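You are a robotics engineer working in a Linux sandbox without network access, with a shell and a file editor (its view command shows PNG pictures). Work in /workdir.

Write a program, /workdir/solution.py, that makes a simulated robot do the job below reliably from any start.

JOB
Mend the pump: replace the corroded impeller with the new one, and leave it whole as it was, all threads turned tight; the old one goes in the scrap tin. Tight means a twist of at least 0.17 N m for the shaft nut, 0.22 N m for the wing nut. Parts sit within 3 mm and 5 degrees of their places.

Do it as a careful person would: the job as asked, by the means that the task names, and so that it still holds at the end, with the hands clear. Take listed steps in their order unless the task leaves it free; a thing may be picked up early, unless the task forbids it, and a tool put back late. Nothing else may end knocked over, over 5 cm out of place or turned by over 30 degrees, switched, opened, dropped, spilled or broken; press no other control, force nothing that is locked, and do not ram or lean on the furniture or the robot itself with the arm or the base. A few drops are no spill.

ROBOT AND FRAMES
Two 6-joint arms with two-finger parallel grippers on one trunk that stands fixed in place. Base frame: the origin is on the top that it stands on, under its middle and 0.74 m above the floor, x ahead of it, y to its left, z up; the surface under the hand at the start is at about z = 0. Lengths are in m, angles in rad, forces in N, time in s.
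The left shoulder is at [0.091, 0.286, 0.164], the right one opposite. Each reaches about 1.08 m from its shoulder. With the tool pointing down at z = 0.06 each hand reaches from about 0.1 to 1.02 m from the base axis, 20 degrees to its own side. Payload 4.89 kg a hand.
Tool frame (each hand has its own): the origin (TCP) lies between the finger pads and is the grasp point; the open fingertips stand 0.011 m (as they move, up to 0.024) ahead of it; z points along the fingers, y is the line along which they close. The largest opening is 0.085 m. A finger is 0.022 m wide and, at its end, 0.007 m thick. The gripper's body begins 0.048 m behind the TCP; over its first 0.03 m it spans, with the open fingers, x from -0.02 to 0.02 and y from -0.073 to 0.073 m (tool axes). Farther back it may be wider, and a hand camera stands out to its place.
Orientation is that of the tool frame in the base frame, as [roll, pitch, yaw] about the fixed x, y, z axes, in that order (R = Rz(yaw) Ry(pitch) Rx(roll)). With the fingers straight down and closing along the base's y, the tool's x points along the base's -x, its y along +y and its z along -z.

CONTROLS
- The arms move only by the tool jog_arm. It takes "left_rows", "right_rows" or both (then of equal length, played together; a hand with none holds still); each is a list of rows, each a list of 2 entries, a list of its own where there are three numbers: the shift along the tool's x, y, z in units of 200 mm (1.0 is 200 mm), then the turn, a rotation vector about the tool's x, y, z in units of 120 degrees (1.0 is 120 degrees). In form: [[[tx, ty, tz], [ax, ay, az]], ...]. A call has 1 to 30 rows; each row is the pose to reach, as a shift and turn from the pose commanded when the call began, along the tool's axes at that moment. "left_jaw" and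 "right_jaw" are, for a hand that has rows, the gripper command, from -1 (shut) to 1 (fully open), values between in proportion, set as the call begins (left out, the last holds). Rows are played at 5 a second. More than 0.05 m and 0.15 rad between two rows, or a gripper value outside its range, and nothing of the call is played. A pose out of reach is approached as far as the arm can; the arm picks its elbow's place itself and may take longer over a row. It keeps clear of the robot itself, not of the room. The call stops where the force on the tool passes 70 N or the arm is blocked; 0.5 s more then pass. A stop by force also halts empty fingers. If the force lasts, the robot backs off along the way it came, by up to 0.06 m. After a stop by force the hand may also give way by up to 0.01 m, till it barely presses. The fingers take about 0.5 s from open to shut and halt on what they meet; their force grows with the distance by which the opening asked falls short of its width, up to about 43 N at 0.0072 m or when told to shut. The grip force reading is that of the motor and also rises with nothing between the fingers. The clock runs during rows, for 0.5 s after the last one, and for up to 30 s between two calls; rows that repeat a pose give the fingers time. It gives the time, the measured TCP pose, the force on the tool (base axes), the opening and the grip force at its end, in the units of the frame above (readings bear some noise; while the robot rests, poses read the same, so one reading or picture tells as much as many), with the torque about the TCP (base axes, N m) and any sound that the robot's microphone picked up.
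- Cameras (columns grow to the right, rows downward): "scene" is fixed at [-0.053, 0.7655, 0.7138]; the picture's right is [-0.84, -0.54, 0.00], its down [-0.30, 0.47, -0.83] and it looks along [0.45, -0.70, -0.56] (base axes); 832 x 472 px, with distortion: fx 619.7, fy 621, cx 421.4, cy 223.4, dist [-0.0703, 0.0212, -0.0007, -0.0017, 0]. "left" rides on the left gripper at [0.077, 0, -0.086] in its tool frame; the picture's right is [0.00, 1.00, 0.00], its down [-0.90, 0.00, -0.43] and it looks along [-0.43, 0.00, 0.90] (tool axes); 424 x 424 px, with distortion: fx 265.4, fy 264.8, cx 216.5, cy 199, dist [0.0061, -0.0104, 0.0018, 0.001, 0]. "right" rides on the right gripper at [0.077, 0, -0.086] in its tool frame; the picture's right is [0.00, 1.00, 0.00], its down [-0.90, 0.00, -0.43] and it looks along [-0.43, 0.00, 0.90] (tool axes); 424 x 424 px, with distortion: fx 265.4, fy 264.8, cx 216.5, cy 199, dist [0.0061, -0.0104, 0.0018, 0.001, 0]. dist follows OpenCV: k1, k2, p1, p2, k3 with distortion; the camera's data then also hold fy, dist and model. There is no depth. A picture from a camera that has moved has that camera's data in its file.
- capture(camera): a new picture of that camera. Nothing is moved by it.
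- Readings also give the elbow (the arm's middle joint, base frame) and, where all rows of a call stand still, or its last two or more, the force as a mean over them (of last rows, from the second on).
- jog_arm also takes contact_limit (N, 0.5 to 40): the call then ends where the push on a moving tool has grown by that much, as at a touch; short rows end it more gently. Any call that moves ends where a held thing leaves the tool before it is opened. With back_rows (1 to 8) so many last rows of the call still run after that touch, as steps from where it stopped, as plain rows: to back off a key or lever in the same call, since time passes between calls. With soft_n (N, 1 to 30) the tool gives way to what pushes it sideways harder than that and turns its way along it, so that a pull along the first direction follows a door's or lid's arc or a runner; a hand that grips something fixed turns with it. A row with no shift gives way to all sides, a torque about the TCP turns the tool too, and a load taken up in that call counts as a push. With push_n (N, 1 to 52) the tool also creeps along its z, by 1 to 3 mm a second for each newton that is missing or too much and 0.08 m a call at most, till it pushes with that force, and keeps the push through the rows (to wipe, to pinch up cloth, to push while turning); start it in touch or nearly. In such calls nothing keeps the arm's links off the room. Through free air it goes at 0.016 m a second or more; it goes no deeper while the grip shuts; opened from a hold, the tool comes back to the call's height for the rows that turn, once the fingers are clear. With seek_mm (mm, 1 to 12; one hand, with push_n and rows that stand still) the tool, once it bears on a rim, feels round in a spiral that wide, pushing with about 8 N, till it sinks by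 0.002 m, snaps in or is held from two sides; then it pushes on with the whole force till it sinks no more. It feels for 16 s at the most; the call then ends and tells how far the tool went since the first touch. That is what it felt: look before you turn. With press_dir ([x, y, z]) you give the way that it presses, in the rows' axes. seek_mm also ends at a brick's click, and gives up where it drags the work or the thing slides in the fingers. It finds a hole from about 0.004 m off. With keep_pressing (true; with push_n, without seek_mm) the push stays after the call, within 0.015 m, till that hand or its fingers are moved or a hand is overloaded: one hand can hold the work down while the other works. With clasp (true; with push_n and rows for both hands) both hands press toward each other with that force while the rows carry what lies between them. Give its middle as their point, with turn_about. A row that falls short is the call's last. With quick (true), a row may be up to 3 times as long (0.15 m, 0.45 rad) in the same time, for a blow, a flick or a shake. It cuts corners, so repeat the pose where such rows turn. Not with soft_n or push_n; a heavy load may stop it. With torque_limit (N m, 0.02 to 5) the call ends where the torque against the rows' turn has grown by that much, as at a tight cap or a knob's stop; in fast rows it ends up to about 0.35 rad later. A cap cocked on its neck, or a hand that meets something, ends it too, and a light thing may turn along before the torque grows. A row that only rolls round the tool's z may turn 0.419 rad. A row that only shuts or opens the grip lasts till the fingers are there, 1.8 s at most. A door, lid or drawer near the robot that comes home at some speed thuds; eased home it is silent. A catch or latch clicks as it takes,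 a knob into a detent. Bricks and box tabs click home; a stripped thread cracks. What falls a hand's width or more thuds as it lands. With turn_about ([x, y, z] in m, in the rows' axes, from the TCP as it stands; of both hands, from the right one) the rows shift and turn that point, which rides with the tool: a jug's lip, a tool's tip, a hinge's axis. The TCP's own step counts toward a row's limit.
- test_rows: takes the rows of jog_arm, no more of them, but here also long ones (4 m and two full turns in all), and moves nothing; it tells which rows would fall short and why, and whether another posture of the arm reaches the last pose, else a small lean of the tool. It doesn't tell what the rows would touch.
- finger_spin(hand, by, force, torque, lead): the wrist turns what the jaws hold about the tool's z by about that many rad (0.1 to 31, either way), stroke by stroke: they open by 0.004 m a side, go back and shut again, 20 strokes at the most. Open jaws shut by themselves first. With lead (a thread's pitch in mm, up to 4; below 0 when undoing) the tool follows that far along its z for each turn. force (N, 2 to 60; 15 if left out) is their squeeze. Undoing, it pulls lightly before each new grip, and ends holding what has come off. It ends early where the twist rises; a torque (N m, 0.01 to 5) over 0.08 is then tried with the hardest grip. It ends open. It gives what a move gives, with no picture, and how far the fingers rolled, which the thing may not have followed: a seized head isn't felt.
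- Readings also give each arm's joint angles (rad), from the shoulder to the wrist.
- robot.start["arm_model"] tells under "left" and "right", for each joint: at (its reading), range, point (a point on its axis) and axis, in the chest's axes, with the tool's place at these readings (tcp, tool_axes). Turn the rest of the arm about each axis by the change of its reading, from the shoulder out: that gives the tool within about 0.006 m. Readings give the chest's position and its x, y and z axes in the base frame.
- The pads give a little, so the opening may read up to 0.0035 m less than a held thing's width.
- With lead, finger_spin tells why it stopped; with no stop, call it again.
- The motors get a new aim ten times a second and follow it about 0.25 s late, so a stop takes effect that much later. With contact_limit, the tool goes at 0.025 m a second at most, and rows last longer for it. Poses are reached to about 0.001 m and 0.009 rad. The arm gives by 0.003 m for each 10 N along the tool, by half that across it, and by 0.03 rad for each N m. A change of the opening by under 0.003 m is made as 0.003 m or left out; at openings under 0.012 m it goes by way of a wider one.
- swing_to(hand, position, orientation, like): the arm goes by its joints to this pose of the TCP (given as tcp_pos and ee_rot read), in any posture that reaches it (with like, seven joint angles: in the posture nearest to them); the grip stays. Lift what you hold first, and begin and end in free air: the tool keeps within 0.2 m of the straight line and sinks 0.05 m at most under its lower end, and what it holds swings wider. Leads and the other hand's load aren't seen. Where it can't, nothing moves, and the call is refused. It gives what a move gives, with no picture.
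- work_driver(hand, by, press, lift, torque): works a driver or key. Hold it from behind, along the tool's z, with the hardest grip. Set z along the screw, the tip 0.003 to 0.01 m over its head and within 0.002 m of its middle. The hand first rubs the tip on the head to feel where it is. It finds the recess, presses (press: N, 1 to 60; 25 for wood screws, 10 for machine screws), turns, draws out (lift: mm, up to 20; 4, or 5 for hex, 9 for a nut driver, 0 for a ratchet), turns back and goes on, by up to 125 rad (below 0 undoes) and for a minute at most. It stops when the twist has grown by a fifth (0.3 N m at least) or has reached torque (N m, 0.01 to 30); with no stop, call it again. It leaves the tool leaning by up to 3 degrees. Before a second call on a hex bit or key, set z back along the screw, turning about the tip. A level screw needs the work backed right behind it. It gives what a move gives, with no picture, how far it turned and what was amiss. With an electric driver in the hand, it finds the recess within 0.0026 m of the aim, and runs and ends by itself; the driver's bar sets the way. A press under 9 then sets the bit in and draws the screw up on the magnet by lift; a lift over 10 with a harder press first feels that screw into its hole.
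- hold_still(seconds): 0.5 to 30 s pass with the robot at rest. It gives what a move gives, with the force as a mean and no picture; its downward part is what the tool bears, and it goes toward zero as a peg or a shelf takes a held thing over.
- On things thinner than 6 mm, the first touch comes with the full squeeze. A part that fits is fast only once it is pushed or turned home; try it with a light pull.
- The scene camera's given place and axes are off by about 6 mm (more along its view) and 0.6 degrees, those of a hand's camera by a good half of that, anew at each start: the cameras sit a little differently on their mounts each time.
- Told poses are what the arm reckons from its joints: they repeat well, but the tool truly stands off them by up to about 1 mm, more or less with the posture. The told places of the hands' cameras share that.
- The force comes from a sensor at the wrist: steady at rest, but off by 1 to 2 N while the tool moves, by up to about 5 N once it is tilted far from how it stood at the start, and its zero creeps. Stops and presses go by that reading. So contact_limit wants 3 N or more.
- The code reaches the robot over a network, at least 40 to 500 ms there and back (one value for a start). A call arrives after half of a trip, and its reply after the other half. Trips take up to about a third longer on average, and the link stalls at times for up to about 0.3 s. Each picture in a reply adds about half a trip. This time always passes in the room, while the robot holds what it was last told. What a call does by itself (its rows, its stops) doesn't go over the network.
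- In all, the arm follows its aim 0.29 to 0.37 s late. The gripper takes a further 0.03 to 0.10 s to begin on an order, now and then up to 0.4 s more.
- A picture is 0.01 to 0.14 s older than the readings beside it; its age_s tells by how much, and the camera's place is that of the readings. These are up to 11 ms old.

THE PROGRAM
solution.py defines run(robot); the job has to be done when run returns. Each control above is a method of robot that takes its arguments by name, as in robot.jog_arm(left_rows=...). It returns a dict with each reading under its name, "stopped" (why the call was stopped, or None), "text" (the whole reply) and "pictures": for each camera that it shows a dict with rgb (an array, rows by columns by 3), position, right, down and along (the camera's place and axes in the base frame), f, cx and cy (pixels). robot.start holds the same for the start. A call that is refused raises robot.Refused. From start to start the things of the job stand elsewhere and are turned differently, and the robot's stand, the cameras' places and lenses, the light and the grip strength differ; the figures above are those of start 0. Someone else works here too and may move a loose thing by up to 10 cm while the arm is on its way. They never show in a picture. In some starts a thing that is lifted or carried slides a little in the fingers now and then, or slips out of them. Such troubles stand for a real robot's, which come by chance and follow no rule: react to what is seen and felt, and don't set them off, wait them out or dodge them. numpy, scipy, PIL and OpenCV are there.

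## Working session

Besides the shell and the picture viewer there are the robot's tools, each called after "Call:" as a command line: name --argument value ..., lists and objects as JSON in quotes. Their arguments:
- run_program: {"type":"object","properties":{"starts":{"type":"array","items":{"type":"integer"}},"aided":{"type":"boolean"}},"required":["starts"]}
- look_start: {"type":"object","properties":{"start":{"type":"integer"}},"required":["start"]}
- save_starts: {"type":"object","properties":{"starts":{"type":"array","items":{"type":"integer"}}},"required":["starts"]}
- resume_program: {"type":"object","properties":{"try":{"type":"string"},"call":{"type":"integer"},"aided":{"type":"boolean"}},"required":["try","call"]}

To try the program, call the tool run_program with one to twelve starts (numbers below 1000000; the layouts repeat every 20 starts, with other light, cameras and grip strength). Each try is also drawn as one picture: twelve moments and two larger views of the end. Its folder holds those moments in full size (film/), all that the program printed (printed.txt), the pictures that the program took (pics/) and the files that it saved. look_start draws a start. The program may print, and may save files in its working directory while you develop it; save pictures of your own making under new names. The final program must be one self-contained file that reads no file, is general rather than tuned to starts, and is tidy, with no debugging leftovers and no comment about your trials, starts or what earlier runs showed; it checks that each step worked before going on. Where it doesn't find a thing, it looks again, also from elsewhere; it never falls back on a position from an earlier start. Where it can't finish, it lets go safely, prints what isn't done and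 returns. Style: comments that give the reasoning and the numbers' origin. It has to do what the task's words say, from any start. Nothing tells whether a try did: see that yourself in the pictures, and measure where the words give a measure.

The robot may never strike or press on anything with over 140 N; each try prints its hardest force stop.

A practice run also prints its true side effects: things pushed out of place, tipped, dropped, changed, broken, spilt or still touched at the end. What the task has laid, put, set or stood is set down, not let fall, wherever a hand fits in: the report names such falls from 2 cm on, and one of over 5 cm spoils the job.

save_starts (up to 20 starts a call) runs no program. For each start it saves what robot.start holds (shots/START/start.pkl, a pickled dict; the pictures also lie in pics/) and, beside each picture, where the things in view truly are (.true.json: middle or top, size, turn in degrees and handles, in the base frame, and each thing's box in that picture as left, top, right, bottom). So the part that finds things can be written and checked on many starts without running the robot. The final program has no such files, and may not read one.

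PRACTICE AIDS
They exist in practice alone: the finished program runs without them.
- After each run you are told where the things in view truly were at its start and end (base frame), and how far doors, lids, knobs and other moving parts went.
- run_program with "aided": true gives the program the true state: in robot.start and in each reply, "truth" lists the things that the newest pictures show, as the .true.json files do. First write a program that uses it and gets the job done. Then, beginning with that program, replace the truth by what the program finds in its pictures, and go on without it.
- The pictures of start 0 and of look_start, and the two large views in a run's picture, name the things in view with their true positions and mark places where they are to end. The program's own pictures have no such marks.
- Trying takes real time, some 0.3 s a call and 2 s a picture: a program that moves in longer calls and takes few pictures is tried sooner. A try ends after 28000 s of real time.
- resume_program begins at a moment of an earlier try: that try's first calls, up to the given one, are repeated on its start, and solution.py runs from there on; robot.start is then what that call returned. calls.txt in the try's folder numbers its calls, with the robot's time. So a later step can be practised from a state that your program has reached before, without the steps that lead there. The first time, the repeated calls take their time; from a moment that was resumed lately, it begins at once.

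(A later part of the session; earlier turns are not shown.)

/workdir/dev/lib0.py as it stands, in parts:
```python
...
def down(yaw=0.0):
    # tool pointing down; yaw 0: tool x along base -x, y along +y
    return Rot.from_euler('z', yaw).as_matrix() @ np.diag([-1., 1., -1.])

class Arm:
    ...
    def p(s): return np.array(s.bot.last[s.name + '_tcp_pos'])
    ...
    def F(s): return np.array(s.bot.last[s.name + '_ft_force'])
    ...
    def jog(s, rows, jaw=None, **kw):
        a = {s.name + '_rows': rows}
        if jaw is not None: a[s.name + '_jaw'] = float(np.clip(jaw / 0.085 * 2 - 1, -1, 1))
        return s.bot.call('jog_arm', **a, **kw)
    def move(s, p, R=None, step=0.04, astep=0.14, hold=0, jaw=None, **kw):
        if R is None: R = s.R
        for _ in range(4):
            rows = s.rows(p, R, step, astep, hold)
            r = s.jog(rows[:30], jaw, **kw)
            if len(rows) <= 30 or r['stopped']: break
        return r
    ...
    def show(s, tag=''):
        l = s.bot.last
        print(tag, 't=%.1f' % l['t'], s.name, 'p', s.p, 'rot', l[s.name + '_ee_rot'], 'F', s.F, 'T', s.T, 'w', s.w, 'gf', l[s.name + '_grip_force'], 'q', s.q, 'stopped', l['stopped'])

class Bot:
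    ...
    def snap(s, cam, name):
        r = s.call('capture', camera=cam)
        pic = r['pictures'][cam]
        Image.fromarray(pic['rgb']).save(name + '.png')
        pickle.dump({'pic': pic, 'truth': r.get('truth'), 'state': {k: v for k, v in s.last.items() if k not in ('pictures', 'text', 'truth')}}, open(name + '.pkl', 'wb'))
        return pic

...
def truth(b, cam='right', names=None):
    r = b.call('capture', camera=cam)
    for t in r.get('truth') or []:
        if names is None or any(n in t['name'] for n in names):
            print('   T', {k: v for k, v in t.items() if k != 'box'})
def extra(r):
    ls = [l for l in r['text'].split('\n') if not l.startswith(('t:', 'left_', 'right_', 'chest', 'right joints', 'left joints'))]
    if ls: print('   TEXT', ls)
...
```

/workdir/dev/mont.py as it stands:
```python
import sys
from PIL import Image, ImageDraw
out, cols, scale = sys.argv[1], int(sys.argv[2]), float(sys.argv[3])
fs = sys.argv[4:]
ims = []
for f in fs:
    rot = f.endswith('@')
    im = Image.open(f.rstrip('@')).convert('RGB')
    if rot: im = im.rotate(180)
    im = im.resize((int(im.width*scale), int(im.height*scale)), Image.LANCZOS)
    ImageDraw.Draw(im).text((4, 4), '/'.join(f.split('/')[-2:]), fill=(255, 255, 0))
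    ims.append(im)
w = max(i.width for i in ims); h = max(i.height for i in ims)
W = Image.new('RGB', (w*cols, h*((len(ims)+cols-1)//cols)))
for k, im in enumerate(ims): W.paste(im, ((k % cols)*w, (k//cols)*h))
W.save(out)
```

Call:
run_program --starts '[0]' --aided true

```text
start 0: the program ran to its end; ended at 167 s after 17 calls; force stops 0; side effects: none; picture: runs/004_start0/film.png
truly, at the start (base frame, m): new impeller middle [0.264, -0.03, 0.013], turned 110.0 degrees; pump cover middle [0.304, 0.15, 0.181], turned -90.0 degrees; wing nut middle [0.364, 0.15, 0.174], turned -90.0 degrees; wing nut middle [0.253, 0.214, 0.174], turned -90.0 degrees; wing nut middle [0.253, 0.086, 0.174], turned -90.0 degrees; scrap tin top [0.28, -0.195, 0.004], turned -90.0 degrees; leaflet middle [0.531, -0.176, 0.133], turned -106.0 degrees
truly, at the end (base frame, m): new impeller middle [0.264, -0.03, 0.013], turned 110.0 degrees; pump cover middle [0.304, 0.15, 0.181], turned -90.0 degrees; wing nut middle [0.364, 0.15, 0.18], turned -92.0 degrees; wing nut middle [0.253, 0.214, 0.174], turned -90.0 degrees; wing nut middle [0.253, 0.086, 0.174], turned -90.0 degrees; leaflet middle [0.531, -0.176, 0.133], turned -106.0 degrees; scrap tin middle [0.28, -0.195, 0.015], turned -90.0 degrees
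': [0.364, 0.15, 0.175], 'size': [0.036, 0.018, 0.022], 'yaw': 90.0, 'tilt': 0, 'foot_top_z': [0.164, 0.186]}
   T {'name': 'wing nut', 'centre': [0.253, 0.214, 0.174], 'size': [0.036, 0.018, 0.022], 'yaw': -90.0, 'tilt': 0, 'foot_top_z': [0.163, 0.185]}
   T {'name': 'wing nut', 'centre': [0.253, 0.086, 0.174], 'size': [0.036, 0.018, 0.022], 'yaw': -90.0, 'tilt': 0, 'foot_top_z': [0.163, 0.185]}
45.25903511047363
   TEXT ['fingers rolled: -6.283', 'strokes: 3']
spin t=53.3 right p [0.3634 0.1499 0.1932] rot [-3.138, 0.002, -0.005] F [ 0.3  0.4 -0.1] T [-0.06  0.04  0.  ] w 0.0536 gf 0.2 q [ 0.871  0.382  0.     1.508  1.892  1.567 -2.264] stopped None
   T {'name': 'wing nut', 'centre': [0.364, 0.15, 0.176], 'size': [0.036, 0.018, 0.022], 'yaw': 90.0, 'tilt': 0, 'foot_top_z': [0.165, 0.187]}
   T {'name': 'wing nut', 'centre': [0.253, 0.214, 0.174], 'size': [0.036, 0.018, 0.022], 'yaw': -90.0, 'tilt': 0, 'foot_top_z': [0.163, 0.185]}
   T {'name': 'wing nut', 'centre': [0.253, 0.086, 0.174], 'size': [0.036, 0.018, 0.022], 'yaw': -90.0, 'tilt': 0, 'foot_top_z': [0.163, 0.185]}
137.0180184841156
   TEXT ['fingers rolled: -9.425', 'strokes: 4']
spin t=102.8 right p [0.3637 0.1501 0.1955] rot [3.135, 0.005, -0.012] F [0.2 0.4 0.1] T [-0.05  0.04  0.  ] w 0.0536 gf 0.1 q [ 0.873  0.387  0.     1.492  1.871  1.571 -2.257] stopped None
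   T {'name': 'wing nut', 'centre': [0.364, 0.15, 0.178], 'size': [0.036, 0.018, 0.022], 'yaw': -91.0, 'tilt': 0, 'foot_top_z': [0.167, 0.189]}
   T {'name': 'wing nut', 'centre': [0.253, 0.214, 0.174], 'size': [0.036, 0.018, 0.022], 'yaw': -90.0, 'tilt': 0, 'foot_top_z': [0.163, 0.185]}
   T {'name': 'wing nut', 'centre': [0.253, 0.086, 0.174], 'size': [0.036, 0.018, 0.022], 'yaw': -90.0, 'tilt': 0, 'foot_top_z': [0.163, 0.185]}
221.48180103302002
   TEXT ['fingers rolled: -12.566', 'strokes: 5']
spin t=166.7 right p [0.363  0.15   0.1997] rot [3.14, -0.005, -0.03] F [ 0.   0.4 -0.3] T [-0.04  0.01  0.  ] w 0.0536 gf 0.0 q [ 0.874  0.379  0.     1.496  1.876  1.576 -2.236] stopped None
   T {'name': 'wing nut', 'centre': [0.364, 0.15, 0.18], 'size': [0.036, 0.018, 0.022], 'yaw': -92.0, 'tilt': 0, 'foot_top_z': [0.169, 0.191]}
   T {'name': 'wing nut', 'centre': [0.253, 0.214, 0.174], 'size': [0.036, 0.018, 0.022], 'yaw': -90.0, 'tilt': 0, 'foot_top_z': [0.163, 0.185]}
   T {'name': 'wing nut', 'centre': [0.253, 0.086, 0.174], 'size': [0.036, 0.018, 0.022], 'yaw': -90.0, 'tilt': 0, 'foot_top_z': [0.163, 0.185]}
302.75742769241333
```

```bash
cd /workdir; d=$(ls -d runs/* | tail -1); cat $d/printed.txt | grep -v '0.253, 0' | cut -c1-420; python3 dev/mont.py tmp/a.png 3 1.0 $d/a?.png
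```

```text
 t=3.4 right p [0.3634 0.1501 0.2301] rot [-3.14, -0.002, -3.141] F [-0.2  0.1  0.3] T [-0.01 -0.02  0.  ] w 0.0461 gf 0.1 q [0.873 0.363 0.    1.438 1.798 1.571 0.873] stopped None
down t=5.4 right p [0.3642 0.1503 0.1902] rot [-3.14, 0.0, -3.141] F [-0.2  0.1  0.7] T [-0.02 -0.01  0.  ] w 0.0461 gf 0.1 q [0.873 0.389 0.    1.506 1.894 1.571 0.871] stopped None
grip t=6.9 right p [0.3642 0.1501 0.1905] rot [3.142, 0.0, -3.141] F [ 0.  -0.9  1.2] T [-0.06  0.02  0.01] w 0.0355 gf 42.6 q [0.871 0.387 0.    1.508 1.894 1.571 0.871] stopped None
   TEXT ['fingers rolled: -3.142', 'strokes: 2']
spin t=17.9 right p [0.363  0.1499 0.1909] rot [-3.141, 0.002, -0.003] F [0.4 0.6 0.2] T [-0.09  0.06  0.01] w 0.0531 gf 0.1 q [ 0.873  0.386  0.     1.508  1.892  1.569 -2.265] stopped None
   T {'name': 'wing nut', 'centre': [0.364, 0.15, 0.175], 'size': [0.036, 0.018, 0.022], 'yaw': 90.0, 'tilt': 0, 'foot_top_z': [0.164, 0.186]}
45.25903511047363
   TEXT ['fingers rolled: -6.283', 'strokes: 3']
spin t=53.3 right p [0.3634 0.1499 0.1932] rot [-3.138, 0.002, -0.005] F [ 0.3  0.4 -0.1] T [-0.06  0.04  0.  ] w 0.0536 gf 0.2 q [ 0.871  0.382  0.     1.508  1.892  1.567 -2.264] stopped None
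   T {'name': 'wing nut', 'centre': [0.364, 0.15, 0.176], 'size': [0.036, 0.018, 0.022], 'yaw': 90.0, 'tilt': 0, 'foot_top_z': [0.165, 0.187]}
137.0180184841156
   TEXT ['fingers rolled: -9.425', 'strokes: 4']
spin t=102.8 right p [0.3637 0.1501 0.1955] rot [3.135, 0.005, -0.012] F [0.2 0.4 0.1] T [-0.05  0.04  0.  ] w 0.0536 gf 0.1 q [ 0.873  0.387  0.     1.492  1.871  1.571 -2.257] stopped None
   T {'name': 'wing nut', 'centre': [0.364, 0.15, 0.178], 'size': [0.036, 0.018, 0.022], 'yaw': -91.0, 'tilt': 0, 'foot_top_z': [0.167, 0.189]}
221.48180103302002
   TEXT ['fingers rolled: -12.566', 'strokes: 5']
spin t=166.7 right p [0.363  0.15   0.1997] rot [3.14, -0.005, -0.03] F [ 0.   0.4 -0.3] T [-0.04  0.01  0.  ] w 0.0536 gf 0.0 q [ 0.874  0.379  0.     1.496  1.876  1.576 -2.236] stopped None
   T {'name': 'wing nut', 'centre': [0.364, 0.15, 0.18], 'size': [0.036, 0.018, 0.022], 'yaw': -92.0, 'tilt': 0, 'foot_top_z': [0.169, 0.191]}
302.75742769241333
```

View /workdir/tmp/a.png

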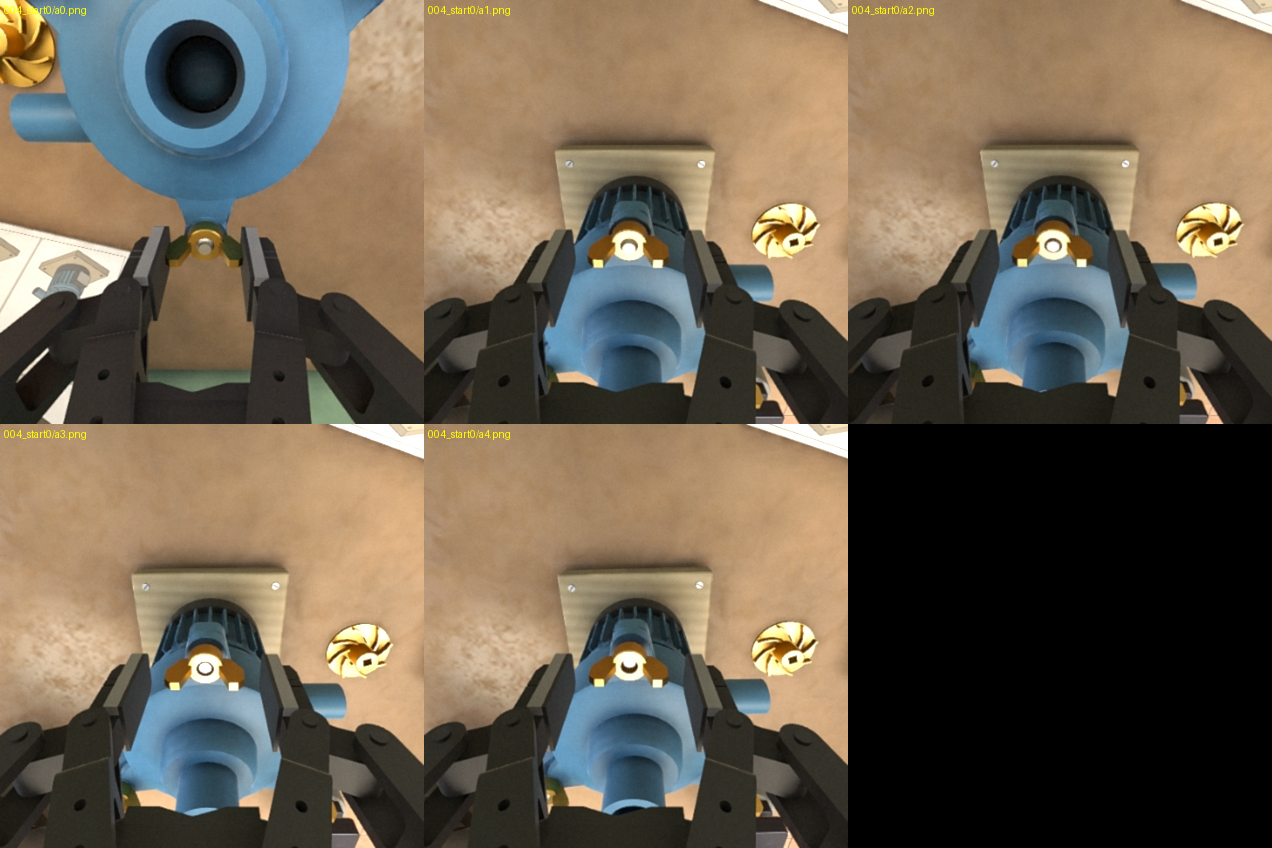

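```bash
cd /workdir; cat > dev/e4.py <<'EOF'
def roll_rows(a, dz=0.0, pre=2, post=0):
    n = int(np.ceil(abs(a) / 0.415))
    return [[[0, 0, 0], [0, 0, 0]]] * pre + [[[0, 0, dz / 0.2 * k / n], [0, 0, a * k / n / np.radians(120)]] for k in list(range(1, n + 1)) + [n] * post]
def run(robot):
    t0 = time.time(); print('wall', t0)
    b = Bot(robot); A = b.Rr
    ns = sorted([t['centre'] for t in robot.start['truth'] if t['name'] == 'wing nut'])
    n = np.array(ns[-1][:2])
    A.move([n[0], 0.0, 0.36], down(0))
    A.move([*n, 0.24], down(-np.pi/2), jaw=0.046); A.show()
    z = 0.190
    A.move([*n, z], down(-np.pi/2), step=0.02, hold=1); A.show('down')
    print('wall', time.time() - t0)
    for k in range(24):
        r = A.jog(roll_rows(-np.pi, -0.002, pre=2, post=0), 0.0, quick=True); extra(r); A.show('turned %d' % k)
        if k > 2 and A.F[2] > -0.8:
            z0 = A.p[2]
            r = A.jog([[[0, 0, -0.002/0.2], [0, 0, 0]]] * 3); extra(r); A.show('pull')
            if A.F[2] > -1.5: break
        z += 0.000625
        rows = A.rows([*n, z], down(-np.pi/2 + 0.001), astep=0.44)
        if rows[-1][1][2] < 0: rows = roll_rows(np.pi, 0.0014, pre=0)
        r = A.jog([[[0, 0, 0], [0, 0, 0]]] * 2 + rows, 0.046, quick=True); extra(r); A.show('  back')
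        print('wall', time.time() - t0)
    truth(b, names=['wing'])
    A.move(A.p + [0, 0, 0.02], step=0.01); A.show('up')
    b.snap('right', 'a1')
    truth(b, names=['wing'])
    print('wall', time.time())
EOF
cat dev/lib0.py dev/e4.py > solution.py
```

```text
(no output)
```

Call:
run_program --starts '[1,2,3]' --aided true

```text
start 1: the program ran to its end; ended at 93 s after 35 calls; force stops 0; side effects: turbine wing1 is still touched; picture: runs/005_start1/film.png
truly, at the start (base frame, m): new impeller middle [0.191, -0.122, 0.013], turned 19.0 degrees; pump cover middle [0.254, 0.05, 0.181], turned -90.0 degrees; wing nut middle [0.314, 0.05, 0.174], turned -90.0 degrees; wing nut middle [0.203, 0.114, 0.174], turned -90.0 degrees; wing nut middle [0.203, -0.014, 0.174], turned -90.0 degrees; scrap tin top [0.23, -0.295, 0.004], turned -90.0 degrees; leaflet middle [0.452, -0.285, 0.133], turned -79.0 degrees
truly, at the end (base frame, m): new impeller middle [0.191, -0.122, 0.013], turned 19.0 degrees; pump cover middle [0.254, 0.05, 0.181], turned -90.0 degrees; wing nut middle [0.316, 0.051, 0.203], turned 90.0 degrees; wing nut middle [0.203, 0.114, 0.174], turned -90.0 degrees; wing nut middle [0.203, -0.014, 0.174], turned -90.0 degrees; scrap tin top [0.23, -0.295, 0.004], turned -90.0 degrees; leaflet middle [0.452, -0.285, 0.133], turned -79.0 degrees; scrap tin middle [0.23, -0.295, 0.015], turned -90.0 degrees
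pped None
pull t=75.4 right p [0.314  0.0495 0.1979] rot [-3.139, -0.005, -1.561] F [-3.1 -4.2 -5.5] T [-0.14 -0.01 -0.03] w 0.0177 gf 32.6 q [ 0.824  0.126  0.     1.824  1.948  1.576 -0.757] stopped None
  back t=79.0 right p [0.3152 0.0506 0.1998] rot [3.137, -0.001, 1.578] F [0.3 0.  0. ] T [ 0.02  0.07 -0.03] w 0.0464 gf 0.1 q [0.822 0.124 0.    1.824 1.953 1.574 2.386] stopped None
wall 149.37719416618347
turned 11 t=82.0 right p [0.3138 0.0492 0.2005] rot [-3.142, -0.002, -1.569] F [-3.6 -5.8 -0.2] T [-0.15  0.21 -0.04] w 0.0177 gf 33.1 q [ 0.822  0.122  0.     1.822  1.941  1.573 -0.75 ] stopped None
pull t=83.3 right p [0.3138 0.0492 0.2005] rot [-3.14, -0.002, -1.566] F [-3.3 -4.8 -5.1] T [-0.11  0.11 -0.03] w 0.0177 gf 32.8 q [ 0.822  0.122  0.     1.822  1.943  1.574 -0.754] stopped None
  back t=86.8 right p [0.3153 0.0506 0.2025] rot [3.136, -0.002, 1.578] F [ 0.4  0.1 -0.2] T [-0.01  0.09 -0.03] w 0.0464 gf 0.1 q [0.822 0.122 0.    1.819 1.946 1.573 2.386] stopped None
wall 162.40213799476624
turned 12 t=90.0 right p [0.3143 0.0499 0.2047] rot [3.14, -0.004, -1.564] F [-2.8 -2.4  1.3] T [-0.17  0.18 -0.03] w 0.004 gf 29.1 q [ 0.822  0.12   0.     1.812  1.93   1.573 -0.756] stopped None
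pull t=91.4 right p [0.3141 0.0496 0.2058] rot [-3.14, -0.002, -1.562] F [-3.3 -2.3 -0.5] T [-0.19  0.24 -0.05] w 0.004 gf 29.3 q [ 0.822  0.119  0.     1.813  1.932  1.573 -0.757] stopped None
   T {'name': 'wing nut', 'centre': [0.314, 0.05, 0.183], 'size': [0.036, 0.018, 0.022], 'yaw': 90.0, 'tilt': 0, 'foot_top_z': [0.172, 0.194]}
   T {'name': 'wing nut', 'centre': [0.203, 0.114, 0.174], 'size': [0.036, 0.018, 0.022], 'yaw': -90.0, 'tilt': 0, 'foot_top_z': [0.163, 0.185]}
   T {'name': 'wing nut', 'centre': [0.203, -0.014, 0.174], 'size': [0.036, 0.018, 0.022], 'yaw': -90.0, 'tilt': 0, 'foot_top_z': [0.163, 0.185]}
up t=92.8 right p [0.3151 0.0503 0.2263] rot [-3.135, 0.004, -1.562] F [ 0.5  0.3 -0.2] T [-0.03  0.09 -0.01] w 0.004 gf 29.4 q [ 0.822  0.101  0.     1.778  1.887  1.574 -0.756] stopped None
   T {'name': 'wing nut', 'centre': [0.316, 0.051, 0.203], 'size': [0.036, 0.018, 0.022], 'yaw': 90.0, 'tilt': 0, 'foot_top_z': [0.192, 0.214]}
   T {'name': 'wing nut', 'centre': [0.203, 0.114, 0.174], 'size': [0.036, 0.018, 0.022], 'yaw': -90.0, 'tilt': 0, 'foot_top_z': [0.163, 0.185]}
   T {'name': 'wing nut', 'centre': [0.203, -0.014, 0.174], 'size': [0.036, 0.018, 0.022], 'yaw': -90.0, 'tilt': 0, 'foot_top_z': [0.163, 0.185]}
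wall 1798268119.1295202

start 2: the program ran to its end; ended at 69 s after 27 calls; force stops 0; side effects: none; picture: runs/005_start2/film.png
truly, at the start (base frame, m): new impeller middle [0.203, 0.095, 0.013], turned 154.0 degrees; diffuser plate middle [0.34, 0.1, 0.162], turned -90.0 degrees; pump cover middle [0.354, 0.1, 0.181], turned -90.0 degrees; shaft nut middle [0.34, 0.1, 0.165], turned -90.0 degrees; wing nut middle [0.414, 0.1, 0.174], turned -90.0 degrees; wing nut middle [0.303, 0.164, 0.174], turned -90.0 degrees; wing nut middle [0.303, 0.036, 0.174], turned -90.0 degrees; scrap tin top [0.227, -0.069, 0.004], turned -75.0 degrees; leaflet middle [0.59, -0.11, 0.133], turned -89.0 degrees
truly, at the end (base frame, m): new impeller middle [0.203, 0.095, 0.013], turned 154.0 degrees; diffuser plate middle [0.34, 0.1, 0.162], turned -90.0 degrees; pump cover middle [0.354, 0.1, 0.181], turned -90.0 degrees; shaft nut middle [0.34, 0.1, 0.165], turned -90.0 degrees; wing nut middle [0.414, 0.1, 0.18], turned 91.0 degrees; wing nut middle [0.303, 0.164, 0.174], turned -90.0 degrees; wing nut middle [0.303, 0.036, 0.174], turned -90.0 degrees; scrap tin top [0.227, -0.069, 0.004], turned -75.0 degrees; leaflet middle [0.59, -0.11, 0.133], turned -89.0 degrees; scrap tin middle [0.227, -0.069, 0.015], turned -75.0 degrees
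.8 -0.4 -1.7] T [ 0.1   0.13 -0.04] w 0.0179 gf 32.7 q [ 0.759  0.344  0.     1.555  1.899  1.573 -0.815] stopped None
  back t=53.7 right p [0.4149 0.1005 0.196 ] rot [-3.141, 0.002, 1.575] F [ 0.2 -0.7  0.2] T [0.1  0.01 0.  ] w 0.0456 gf 0.0 q [0.759 0.346 0.    1.552 1.897 1.573 2.327] stopped None
wall 106.88816452026367
turned 7 t=56.7 right p [0.4142 0.0997 0.1965] rot [-3.142, -0.002, -1.562] F [-2.8 -1.   0. ] T [ 0.01  0.23 -0.04] w 0.0179 gf 32.7 q [ 0.757  0.344  0.     1.553  1.895  1.571 -0.82 ] stopped None
pull t=58.2 right p [0.4142 0.0997 0.1965] rot [-3.142, -0.002, -1.562] F [-2.  -0.1 -4.4] T [ 0.04  0.19 -0.03] w 0.0179 gf 32.9 q [ 0.757  0.344  0.     1.553  1.895  1.571 -0.822] stopped None
  back t=61.7 right p [0.4149 0.1    0.1987] rot [-3.141, 0.002, 1.575] F [ 0.5 -0.7  0.1] T [ 0.11  0.05 -0.01] w 0.0456 gf 0.0 q [0.757 0.344 0.    1.546 1.888 1.573 2.325] stopped None
wall 120.98360919952393
turned 8 t=64.8 right p [0.4139 0.0997 0.2031] rot [3.14, 0.0, -1.566] F [-3.  -2.4  5.5] T [ 0.    0.09 -0.05] w 0.0042 gf 29.6 q [ 0.757  0.339  0.     1.541  1.88   1.569 -0.819] stopped None
pull t=66.2 right p [0.4139 0.0996 0.2031] rot [3.138, 0.002, -1.566] F [-3.1 -2.6  2.8] T [ 0.13  0.08 -0.05] w 0.0042 gf 29.0 q [ 0.756  0.339  0.     1.543  1.88   1.567 -0.819] stopped None
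   T {'name': 'wing nut', 'centre': [0.414, 0.1, 0.18], 'size': [0.036, 0.018, 0.022], 'yaw': 90.0, 'tilt': 0, 'foot_top_z': [0.169, 0.191]}
   T {'name': 'wing nut', 'centre': [0.303, 0.164, 0.174], 'size': [0.036, 0.018, 0.022], 'yaw': -90.0, 'tilt': 0, 'foot_top_z': [0.163, 0.185]}
   T {'name': 'wing nut', 'centre': [0.303, 0.036, 0.174], 'size': [0.036, 0.018, 0.022], 'yaw': -90.0, 'tilt': 0, 'foot_top_z': [0.163, 0.185]}
up t=68.4 right p [0.4145 0.1001 0.2232] rot [-3.138, 0.003, -1.566] F [ 0.4 -0.5 -0.2] T [ 0.08  0.04 -0.01] w 0.0 gf 25.4 q [ 0.757  0.325  0.     1.51   1.84   1.571 -0.817] stopped stopped in row 2 (right hand): the held thing left the tool; the commanded pose is now the measured one
   T {'name': 'wing nut', 'centre': [0.414, 0.1, 0.18], 'size': [0.036, 0.018, 0.022], 'yaw': 91.0, 'tilt': 0, 'foot_top_z': [0.169, 0.191]}
   T {'name': 'wing nut', 'centre': [0.303, 0.164, 0.174], 'size': [0.036, 0.018, 0.022], 'yaw': -90.0, 'tilt': 0, 'foot_top_z': [0.163, 0.185]}
   T {'name': 'wing nut', 'centre': [0.303, 0.036, 0.174], 'size': [0.036, 0.018, 0.022], 'yaw': -90.0, 'tilt': 0, 'foot_top_z': [0.163, 0.185]}
wall 1798268073.7249298

start 3: the program ran to its end; ended at 46 s after 20 calls; force stops 0; side effects: none; picture: runs/005_start3/film.png
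truly, at the start (base frame, m): new impeller middle [0.137, -0.023, 0.013], turned 155.0 degrees; diffuser plate middle [0.29, 0.15, 0.162], turned -90.0 degrees; pump cover middle [0.304, 0.15, 0.181], turned -90.0 degrees; shaft nut middle [0.29, 0.15, 0.165], turned -90.0 degrees; wing nut middle [0.364, 0.15, 0.174], turned -90.0 degrees; wing nut middle [0.253, 0.214, 0.174], turned -90.0 degrees; wing nut middle [0.253, 0.086, 0.174], turned -90.0 degrees; scrap tin top [0.28, -0.195, 0.004], turned -90.0 degrees; leaflet middle [0.586, -0.143, 0.133], turned -95.0 degrees
truly, at the end (base frame, m): new impeller middle [0.137, -0.023, 0.013], turned 155.0 degrees; diffuser plate middle [0.29, 0.15, 0.162], turned -90.0 degrees; pump cover middle [0.304, 0.15, 0.181], turned -90.0 degrees; shaft nut middle [0.29, 0.15, 0.165], turned -90.0 degrees; wing nut middle [0.364, 0.15, 0.178], turned -88.0 degrees; wing nut middle [0.253, 0.214, 0.174], turned -90.0 degrees; wing nut middle [0.253, 0.086, 0.174], turned -90.0 degrees; scrap tin top [0.28, -0.195, 0.004], turned -90.0 degrees; leaflet middle [0.586, -0.143, 0.133], turned -95.0 degrees; scrap tin middle [0.28, -0.195, 0.015], turned -90.0 degrees
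] F [-0.1 -2.9 -0.5] T [ 0.02  0.09 -0.03] w 0.018 gf 32.9 q [ 0.873  0.384  0.     1.504  1.887  1.574 -0.705] stopped None
pull t=29.6 right p [0.3641 0.1492 0.1937] rot [-3.14, -0.003, -1.562] F [ 0.4 -2.8 -5.7] T [0.02 0.05 0.02] w 0.018 gf 32.9 q [ 0.873  0.384  0.     1.503  1.887  1.576 -0.707] stopped None
  back t=33.0 right p [0.364  0.1503 0.1951] rot [3.136, -0.003, 1.573] F [ 0.  -0.4  0. ] T [0.06 0.   0.01] w 0.0456 gf 0.0 q [0.873 0.38  0.    1.506 1.894 1.573 2.442] stopped None
wall 70.3348662853241
turned 4 t=36.2 right p [0.3639 0.1491 0.196 ] rot [-3.14, -0.002, -1.567] F [ 0.4 -2.7 -2.9] T [ 0.    0.12 -0.02] w 0.018 gf 32.8 q [ 0.873  0.382  0.     1.501  1.883  1.574 -0.702] stopped None
  back t=39.5 right p [0.3638 0.1502 0.1964] rot [3.14, 0.002, 1.572] F [-0.4 -0.3 -0.2] T [ 0.06 -0.06  0.  ] w 0.0456 gf 0.0 q [0.873 0.384 0.    1.497 1.881 1.573 2.442] stopped None
wall 79.95372176170349
turned 5 t=42.5 right p [0.364  0.149  0.2008] rot [3.141, -0.005, -1.574] F [-4.1 -6.1  7.7] T [-0.05  0.05 -0.03] w 0.004 gf 28.9 q [ 0.873  0.38   0.     1.491  1.866  1.574 -0.696] stopped None
pull t=43.9 right p [0.364  0.1491 0.2008] rot [-3.14, -0.007, -1.571] F [-1.1 -4.5  2.8] T [-0.09  0.06 -0.04] w 0.004 gf 29.4 q [ 0.873  0.38   0.     1.489  1.866  1.576 -0.698] stopped None
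   T {'name': 'wing nut', 'centre': [0.364, 0.15, 0.178], 'size': [0.036, 0.018, 0.022], 'yaw': -90.0, 'tilt': 0, 'foot_top_z': [0.167, 0.189]}
   T {'name': 'wing nut', 'centre': [0.253, 0.214, 0.174], 'size': [0.036, 0.018, 0.022], 'yaw': -90.0, 'tilt': 0, 'foot_top_z': [0.163, 0.185]}
   T {'name': 'wing nut', 'centre': [0.253, 0.086, 0.174], 'size': [0.036, 0.018, 0.022], 'yaw': -90.0, 'tilt': 0, 'foot_top_z': [0.163, 0.185]}
up t=45.5 right p [0.3643 0.1505 0.2206] rot [-3.137, 0.002, -1.569] F [ 0.  -0.5 -0.2] T [0.08 0.   0.  ] w 0.0 gf 23.4 q [ 0.874  0.367  0.     1.459  1.831  1.574 -0.7  ] stopped stopped in row 2 (right hand): the held thing left the tool; the commanded pose is now the measured one
   T {'name': 'wing nut', 'centre': [0.364, 0.15, 0.178], 'size': [0.036, 0.018, 0.022], 'yaw': -88.0, 'tilt': 0, 'foot_top_z': [0.167, 0.189]}
   T {'name': 'wing nut', 'centre': [0.253, 0.214, 0.174], 'size': [0.036, 0.018, 0.022], 'yaw': -90.0, 'tilt': 0, 'foot_top_z': [0.163, 0.185]}
   T {'name': 'wing nut', 'centre': [0.253, 0.086, 0.174], 'size': [0.036, 0.018, 0.022], 'yaw': -90.0, 'tilt': 0, 'foot_top_z': [0.163, 0.185]}
wall 1798268034.0740962
```

```bash
cd /workdir; for d in $(ls -d runs/* | tail -3); do echo $d; grep wall $d/printed.txt | sed -n '1p;$p'; done; cat $d/printed.txt | grep -v '0.253, 0' | sed 's/ q \[.* \([^ ]*\)\]/ q6 \1/; s/stopped None//; s/right p//' | cut -c1-220 | grep -v back | tail -50
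```

```text
runs/005_start1
wall 1798267939.724992
wall 1798268119.1295202
runs/005_start2
wall 1798267934.8836586
wall 1798268073.7249298
runs/005_start3
wall 1798267939.6575422
wall 1798268034.0740962
wall 1798267939.6575422
 t=4.7  [0.3643 0.1506 0.2415] rot [3.14, 0.0, 1.573] F [-0.4 -0.7  0.3] T [ 0.11 -0.06  0.02] w 0.046 gf 0.2 q6 2.442 
down t=6.3  [0.3646 0.1497 0.189 ] rot [3.14, -0.002, 1.574] F [ 0.1 -0.5  0.2] T [0.08 0.01 0.02] w 0.046 gf 0.0 q6  
wall 6.936502695083618
turned 0 t=9.3  [0.3641 0.1494 0.1901] rot [3.138, -0.002, -1.569] F [ 0.  -2.9 -2.6] T [ 0.04 -0.01 -0.01] w 0.018 gf 33.0 q6 -0.702 
wall 20.57701301574707
turned 1 t=15.4  [0.364  0.1495 0.1909] rot [3.138, 0.003, -1.574] F [ 0.  -0.2 -1.8] T [ 0.04 -0.03 -0.01] w 0.018 gf 32.7 q6 -0.698 
wall 37.19882297515869
turned 2 t=21.6  [0.3638 0.1493 0.1929] rot [3.141, 0.0, -1.567] F [-2.5 -3.9  0.2] T [ 0.04  0.17 -0.03] w 0.018 gf 32.7 q6 -0.703 
wall 55.542076587677
turned 3 t=28.2  [0.3642 0.1492 0.1937] rot [-3.14, -0.003, -1.564] F [-0.1 -2.9 -0.5] T [ 0.02  0.09 -0.03] w 0.018 gf 32.9 q6 -0.705 
pull t=29.6  [0.3641 0.1492 0.1937] rot [-3.14, -0.003, -1.562] F [ 0.4 -2.8 -5.7] T [0.02 0.05 0.02] w 0.018 gf 32.9 q6 -0.707 
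wall 70.3348662853241
turned 4 t=36.2  [0.3639 0.1491 0.196 ] rot [-3.14, -0.002, -1.567] F [ 0.4 -2.7 -2.9] T [ 0.    0.12 -0.02] w 0.018 gf 32.8 q6 -0.702 
wall 79.95372176170349
turned 5 t=42.5  [0.364  0.149  0.2008] rot [3.141, -0.005, -1.574] F [-4.1 -6.1  7.7] T [-0.05  0.05 -0.03] w 0.004 gf 28.9 q6 -0.696 
pull t=43.9  [0.364  0.1491 0.2008] rot [-3.14, -0.007, -1.571] F [-1.1 -4.5  2.8] T [-0.09  0.06 -0.04] w 0.004 gf 29.4 q6 -0.698 
   T {'name': 'wing nut', 'centre': [0.364, 0.15, 0.178], 'size': [0.036, 0.018, 0.022], 'yaw': -90.0, 'tilt': 0, 'foot_top_z': [0.167, 0.189]}
up t=45.5  [0.3643 0.1505 0.2206] rot [-3.137, 0.002, -1.569] F [ 0.  -0.5 -0.2] T [0.08 0.   0.  ] w 0.0 gf 23.4 q6  stopped stopped in row 2 (right hand): the held thing left the tool; the commanded pose is now the mea
   T {'name': 'wing nut', 'centre': [0.364, 0.15, 0.178], 'size': [0.036, 0.018, 0.022], 'yaw': -88.0, 'tilt': 0, 'foot_top_z': [0.167, 0.189]}
wall 1798268034.0740962
```

```bash
cd /workdir; cat > dev/lib1.py <<'EOF'
import numpy as np, time, pickle, json
from scipy.spatial.transform import Rotation as Rot
from PIL import Image
np.set_printoptions(precision=4, suppress=True, linewidth=200)
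PI = np.pi
FLIP = np.diag([-1., 1., -1.])
def Rz(a): return Rot.from_euler('z', a).as_matrix()
def Ry(a): return Rot.from_euler('y', a).as_matrix()
def down(yaw=0.0, lean=0.0): return Rz(yaw) @ Ry(-lean) @ FLIP
def tip(w): return 0.011 + np.sqrt(0.0575**2 - (0.037 - (0.085 - w) / 2)**2) - 0.044
def wrap(a, per=2 * PI): return (a + per / 2) % per - per / 2
def yaw_of(R): return np.arctan2(-R[0, 1], R[1, 1])

class Arm:
    def __init__(s, bot, name):
        s.bot, s.name = bot, name
        s.sync()
    def sync(s):
        s.cp, s.cR = s.p, s.R
        s.cp = s.cp - s.F * [0.00015, 0.00015, 0.0003]
    p = property(lambda s: np.array(s.bot.last[s.name + '_tcp_pos']))
    R = property(lambda s: Rot.from_euler('xyz', s.bot.last[s.name + '_ee_rot']).as_matrix())
    F = property(lambda s: np.array(s.bot.last[s.name + '_ft_force']))
    T = property(lambda s: np.array(s.bot.last[s.name + '_wrist_torque']))
    w = property(lambda s: s.bot.last[s.name + '_gripper_width'])
    q = property(lambda s: np.array(s.bot.last[s.name + '_joint angles']))
    @property
    def yaw(s):
        y = yaw_of(s.cR); g = s.q[0] - s.q[6] if s.name == 'right' else s.q[6] - s.q[0]
        return g + wrap(y - g)
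    def play(s, poses, jaw=None, **kw):
        """absolute poses; at most 30"""
        rows = []; prev = np.zeros(3)
        for p, R in poses:
            rv = Rot.from_matrix(s.cR.T @ R).as_rotvec(); a = np.linalg.norm(rv)
            if a > 1e-6:
                rv = min([rv + k * 2 * PI * rv / a for k in (-1, 0, 1)], key=lambda v: np.linalg.norm(v - prev))
            prev = rv
            rows.append([(s.cR.T @ (p - s.cp) / 0.2).tolist(), (rv / np.radians(120)).tolist()])
        a = {s.name + '_rows': rows}
        if jaw is not None: a[s.name + '_jaw'] = float(np.clip(jaw / 0.085 * 2 - 1, -1, 1))
        r = s.bot.call('jog_arm', **a, **kw)
        if r['stopped'] or any(k in kw for k in ('push_n', 'soft_n', 'seek_mm')) or 'out of reach' in r['text']: s.sync()
        else: s.cp, s.cR = np.array(poses[-1][0]), poses[-1][1]
        extra(r)
        return r
    def path(s, p=None, yaw=None, lean=0.0, step=0.045, astep=0.14):
        p = s.cp if p is None else np.array(p, float); y0 = s.yaw; yaw = y0 if yaw is None else yaw
        t0 = Rot.from_matrix(down(y0).T @ s.cR).as_rotvec(); t1 = Rot.from_matrix(down(0).T @ down(0, lean)).as_rotvec()
        n = max(1, int(np.ceil(max(np.linalg.norm(p - s.cp) / step, np.hypot(yaw - y0, np.linalg.norm(t1 - t0)) / astep))))
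        return [(s.cp + (p - s.cp) * k / n, down(y0 + (yaw - y0) * k / n) @ Rot.from_rotvec(t0 + (t1 - t0) * k / n).as_matrix()) for k in range(1, n + 1)]
    def move(s, p=None, yaw=None, lean=0.0, step=0.045, astep=0.14, pre=0, hold=0, jaw=None, **kw):
        P = s.path(p, yaw, lean, step, astep); P = [(s.cp, s.cR)] * pre + P + P[-1:] * hold
        for i in range(0, len(P), 30):
            r = s.play(P[i:i + 30], jaw, **kw)
            if r['stopped']: break
        return r
    def grip(s, w, n=3): return s.play([(s.cp, s.cR)] * n, w)
    def show(s, tag=''):
        l = s.bot.last
        e = Rot.from_matrix(s.R @ s.cR.T).as_rotvec()
        print('%-10s #%d t=%.1f' % (tag, s.bot.n, l['t']), 'p', s.p, 'yaw %.3f' % s.yaw, 'm-c', np.round((s.p - s.cp) * 1000, 1), np.round(e * 1000), 'F', s.F, 'T', s.T, 'w', s.w, 'gf', l[s.name + '_grip_force'], l['stopped'] or '')

class Bot:
    def __init__(s, robot):
        s.robot = robot; s.last = dict(robot.start); s.L = Arm(s, 'left'); s.Rr = Arm(s, 'right'); s.n = 0
    def call(s, f, **kw):
        r = getattr(s.robot, f)(**kw); s.n += 1
        s.last.update(r)
        return r
    def snap(s, cam, name, show=None):
        r = s.call('capture', camera=cam)
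        pic = r['pictures'][cam]
        Image.fromarray(pic['rgb']).save(name + '.png')
        pickle.dump({'pic': pic, 'truth': r.get('truth'), 'state': {k: v for k, v in s.last.items() if k not in ('pictures', 'text', 'truth')}}, open(name + '.pkl', 'wb'))
        for t in r.get('truth') or []:
            if show is not None and any(n in t['name'] for n in show):
                print('   T', t['name'], [v for k, v in t.items() if k not in ('box', 'name')])
        return r
def extra(r):
    ls = [l for l in r['text'].split('\n') if not l.startswith(('t:', 'left_', 'right_', 'chest', 'right joints', 'left joints', 'stopped'))]
    if ls: print('   TEXT', ls)
CAM_P = np.array([0.077, 0, -0.086]); CAM_A = np.array([-0.43, 0, 0.903]); CAM_A /= np.linalg.norm(CAM_A)
def look(A, target, dist, yaw, tilt, **kw):
    lean = tilt - np.radians(25.5); R = down(yaw, lean)
    return A.move(np.array(target) - dist * (R @ CAM_A) - R @ CAM_P, yaw, lean, **kw)
def q1_of(p):
    d = np.array(p[:2]) - [0.06, -0.42]
    return np.arctan2(d[1], d[0]) - np.arcsin(0.1333 / np.linalg.norm(d))
EOF
cat > dev/e5.py <<'EOF'
def undo_wing(b, A, n, tag):
    y0 = -PI / 2
    A.move([*n, 0.24], y0, jaw=0.046, astep=0.3, quick=True)
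    z = 0.1885
    A.move([*n, z], step=0.02, hold=1); A.show('down')
    for k in range(24):
        A.move([*n, z + 0.0006 + 0.0015], y0 + PI, astep=0.44, pre=2, jaw=0.0, quick=True); A.show('turned %d' % k)
        if k > 11 and A.F[2] > -2.5:
            A.move(A.cp + [0, 0, 0.0015], hold=2); A.show('pull')
            if A.F[2] > -2.5: break
        z += 0.000625
        A.move([*n, z], y0, astep=0.44, pre=2, jaw=0.046, quick=True)
    b.snap('right', tag + '_off', ['wing'])
    A.move(A.cp + [0, 0, 0.03], step=0.01); A.show('up')
    b.snap('right', tag + '_up')
def put(b, A, xy, z, yaw, w, tag):
    A.move([*A.cp[:2], 0.30])
    A.move([*xy, 0.30], yaw)
    A.move([*xy, z + 0.008], hold=1); A.show('over')
    A.move([*xy, z - 0.006], step=0.001, contact_limit=3); A.show('touch')
    A.grip(w); A.show('open')
    b.snap('right', tag + '_put')
    A.move(A.cp + [0, 0, 0.05])
    b.snap('right', tag + '_put2', [tag[:4]])
    A.move([*xy, 0.28])
def run(robot):
    b = Bot(robot); A = b.Rr
    ns = sorted([t['centre'] for t in robot.start['truth'] if t['name'] == 'wing nut'])
    c = np.mean(ns, 0)[:2]
    b.L.move([0.25, 0.62, 0.45], 0.9)
    A.move([c[0], c[1] - 0.1, 0.36], 0)
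    for i, a in enumerate([0, 2 * PI / 3, -2 * PI / 3]):
        n = c + 0.074 * np.array([np.cos(a), np.sin(a)])
        undo_wing(b, A, n, 'wing%d' % i)
        put(b, A, c + [0.03 + 0.06 * i - 0.06, 0.19], 0.0255, PI / 2, 0.046, 'wing%d' % i)
    for i, yw in enumerate([0, PI / 2]):
        look(A, [*c, 0.17], 0.21, yw, 0.0); b.snap('right', 'cover_top%d' % i)
    A.move([*c, 0.26], PI / 2, jaw=0.06)
    A.move([*c, 0.213], step=0.02); A.grip(0); A.show('cover')
    b.snap('right', 'cover_grip')
    A.move([*c, 0.235], step=0.003); A.show('lift')
    b.snap('right', 'cover_lift', ['cover', 'diff'])
    A.move([*c, 0.29], step=0.02); A.show('lift')
    b.snap('right', 'cover_lift2', ['cover', 'diff'])
    b.snap('scene', 'cover_scene')
    put(b, A, c + [0.2, 0.2], 0.06, PI / 2, 0.06, 'cover')
    A.move([*c, 0.30])
    for i, (yw, tl) in enumerate([(0, 0), (PI / 2, 0), (PI / 2, 0.45), (PI / 2, 0.9)]):
        look(A, [*c, 0.16], 0.20, yw, tl); b.snap('right', 'open%d' % i, [''] if i == 0 else None)
    A.move([*c, 0.26], PI / 2); A.show('end')
EOF
cat dev/lib1.py dev/e5.py > solution.py
```

```text
(no output)
```

Call:
run_program --starts '[0]' --aided true

```text
start 0: the program crashed; ended at 93 s after 39 calls; force stops 0; side effects: turbine wing1 is still touched; picture: runs/006_start0/film.png
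truly, at the start (base frame, m): new impeller middle [0.264, -0.03, 0.013], turned 110.0 degrees; pump cover middle [0.304, 0.15, 0.181], turned -90.0 degrees; wing nut middle [0.364, 0.15, 0.174], turned -90.0 degrees; wing nut middle [0.253, 0.214, 0.174], turned -90.0 degrees; wing nut middle [0.253, 0.086, 0.174], turned -90.0 degrees; scrap tin top [0.28, -0.195, 0.004], turned -90.0 degrees; leaflet middle [0.531, -0.176, 0.133], turned -106.0 degrees
truly, at the end (base frame, m): new impeller middle [0.264, -0.03, 0.013], turned 110.0 degrees; diffuser plate middle [0.29, 0.15, 0.162], turned -90.0 degrees; pump cover middle [0.304, 0.15, 0.181], turned -90.0 degrees; shaft nut middle [0.29, 0.15, 0.165], turned -90.0 degrees; wing nut middle [0.33, 0.211, 0.284], turned 88.0 degrees; wing nut middle [0.253, 0.214, 0.174], turned -90.0 degrees; wing nut middle [0.253, 0.086, 0.174], turned -90.0 degrees; scrap tin top [0.28, -0.195, 0.004], turned -90.0 degrees
  2.  2.] F [-0.1  0.6  0.1] T [-0.05  0.02 -0.02] w 0.0179 gf 42.5 
pull       #30 t=85.6 p [0.3638 0.1496 0.1994] yaw 1.571 m-c [-0.2 -0.4 -0.2] [ 0.  2. -1.] F [-0.1  0.4 -0.1] T [-0.05 -0.01 -0.01] w 0.0179 gf 43.4 
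   T wing nut [[0.364, 0.15, 0.185], [0.036, 0.018, 0.022], 88.0, 0, [0.174, 0.196]]
   T wing nut [[0.253, 0.214, 0.174], [0.036, 0.018, 0.022], -90.0, 0, [0.163, 0.185]]
   T wing nut [[0.253, 0.086, 0.174], [0.036, 0.018, 0.022], -90.0, 0, [0.163, 0.185]]
up         #32 t=87.1 p [0.3636 0.1495 0.2294] yaw 1.571 m-c [-0.4 -0.5 -0.2] [ 0.  2. -1.] F [ 0.   0.4 -0.7] T [-0.05  0.02 -0.02] w 0.0179 gf 42.7 
   TEXT ['right hand out of reach, approached as far as the arm can: row 2 (row 2: the arm would meet the other arm; short by 0.016 m and 0.0 rad)']
   TEXT ['right hand out of reach, approached as far as the arm can: row 1 (row 1: the arm would meet the other arm; short by 0.043 m and 0.0 rad)']
over       #36 t=90.5 p [0.3301 0.2116 0.3001] yaw 1.570 m-c [ 0.1  0.  -0.1] [0. 0. 0.] F [ 0.4  0.1 -0.2] T [0.01 0.07 0.  ] w 0.0179 gf 43.0 
   TEXT ['right hand out of reach, approached as far as the arm can: row 5 (row 5: the arm would meet the other arm; short by 0.004 m and 0.0 rad)']
   TEXT ['right hand out of reach, approached as far as the arm can: row 1 (row 1: the arm would meet the other arm; short by 0.03 m and 0.0 rad)']
Traceback (most recent call last):
  File "solution.py", line 124, in run
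    put(b, A, c + [0.03 + 0.06 * i - 0.06, 0.19], 0.0255, PI / 2, 0.046, 'wing%d' % i)
    ~~~^^^^^^^^^^^^^^^^^^^^^^^^^^^^^^^^^^^^^^^^^^^^^^^^^^^^^^^^^^^^^^^^^^^^^^^^^^^^^^^
  File "solution.py", line 109, in put
    A.move([*xy, z - 0.006], step=0.001, contact_limit=3); A.show('touch')
    ~~~~~~^^^^^^^^^^^^^^^^^^^^^^^^^^^^^^^^^^^^^^^^^^^^^^^
  File "solution.py", line 55, in move
    r = s.play(P[i:i + 30], jaw, **kw)
  File "solution.py", line 42, in play
    r = s.bot.call('jog_arm', **a, **kw)
  File "solution.py", line 68, in call
    r = getattr(s.robot, f)(**kw); s.n += 1
Refused: row 1 steps farther than a row can; nothing moved
```

```bash
cd /workdir; d=$(ls -d runs/* | tail -1); echo $d; cat $d/printed.txt | grep -v -E 'turned ([2-9]|10) ' | cut -c1-200 | tail -75
```

```text
runs/006_start0
down       #4 t=7.6 p [0.3641 0.1502 0.1887] yaw -1.571 m-c [0.1 0.2 0.2] [ 2. -2.  2.] F [-0.1  0.4  0.6] T [-0.05 -0.02  0.01] w 0.0461 gf 0.1 
turned 0   #5 t=10.5 p [0.3635 0.1498 0.1896] yaw 1.571 m-c [-0.5 -0.2 -1. ] [-2.  2.  2.] F [-3.  -1.8 -1.7] T [-0.1  -0.05 -0.03] w 0.0179 gf 42.8 
turned 1   #7 t=16.6 p [0.3636 0.1502 0.1902] yaw 1.571 m-c [-0.4  0.2 -1. ] [-3. -0. -2.] F [ 0.1  0.3 -2.7] T [0.   0.03 0.  ] w 0.0179 gf 43.0 
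turned 11  #27 t=78.4 p [0.3634 0.1502 0.1964] yaw 1.571 m-c [-0.6  0.2 -1.1] [-0. -2. -1.] F [-0.3  0.7 -2.7] T [-0.03 -0.03 -0.03] w 0.0179 gf 43.4 
turned 12  #29 t=84.3 p [0.3637 0.1498 0.1974] yaw 1.571 m-c [-0.3 -0.2 -0.7] [-0.  2.  2.] F [-0.1  0.6  0.1] T [-0.05  0.02 -0.02] w 0.0179 gf 42.5 
pull       #30 t=85.6 p [0.3638 0.1496 0.1994] yaw 1.571 m-c [-0.2 -0.4 -0.2] [ 0.  2. -1.] F [-0.1  0.4 -0.1] T [-0.05 -0.01 -0.01] w 0.0179 gf 43.4 
   T wing nut [[0.364, 0.15, 0.185], [0.036, 0.018, 0.022], 88.0, 0, [0.174, 0.196]]
   T wing nut [[0.253, 0.214, 0.174], [0.036, 0.018, 0.022], -90.0, 0, [0.163, 0.185]]
   T wing nut [[0.253, 0.086, 0.174], [0.036, 0.018, 0.022], -90.0, 0, [0.163, 0.185]]
up         #32 t=87.1 p [0.3636 0.1495 0.2294] yaw 1.571 m-c [-0.4 -0.5 -0.2] [ 0.  2. -1.] F [ 0.   0.4 -0.7] T [-0.05  0.02 -0.02] w 0.0179 gf 42.7 
   TEXT ['right hand out of reach, approached as far as the arm can: row 2 (row 2: the arm would meet the other arm; short by 0.016 m and 0.0 rad)']
   TEXT ['right hand out of reach, approached as far as the arm can: row 1 (row 1: the arm would meet the other arm; short by 0.043 m and 0.0 rad)']
over       #36 t=90.5 p [0.3301 0.2116 0.3001] yaw 1.570 m-c [ 0.1  0.  -0.1] [0. 0. 0.] F [ 0.4  0.1 -0.2] T [0.01 0.07 0.  ] w 0.0179 gf 43.0 
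   TEXT ['right hand out of reach, approached as far as the arm can: row 5 (row 5: the arm would meet the other arm; short by 0.004 m and 0.0 rad)']
   TEXT ['right hand out of reach, approached as far as the arm can: row 1 (row 1: the arm would meet the other arm; short by 0.03 m and 0.0 rad)']
Traceback (most recent call last):
  File "solution.py", line 124, in run
    put(b, A, c + [0.03 + 0.06 * i - 0.06, 0.19], 0.0255, PI / 2, 0.046, 'wing%d' % i)
    ~~~^^^^^^^^^^^^^^^^^^^^^^^^^^^^^^^^^^^^^^^^^^^^^^^^^^^^^^^^^^^^^^^^^^^^^^^^^^^^^^^
  File "solution.py", line 109, in put
    A.move([*xy, z - 0.006], step=0.001, contact_limit=3); A.show('touch')
    ~~~~~~^^^^^^^^^^^^^^^^^^^^^^^^^^^^^^^^^^^^^^^^^^^^^^^
  File "solution.py", line 55, in move
    r = s.play(P[i:i + 30], jaw, **kw)
  File "solution.py", line 42, in play
    r = s.bot.call('jog_arm', **a, **kw)
  File "solution.py", line 68, in call
    r = getattr(s.robot, f)(**kw); s.n += 1
Refused: row 1 steps farther than a row can; nothing moved
```

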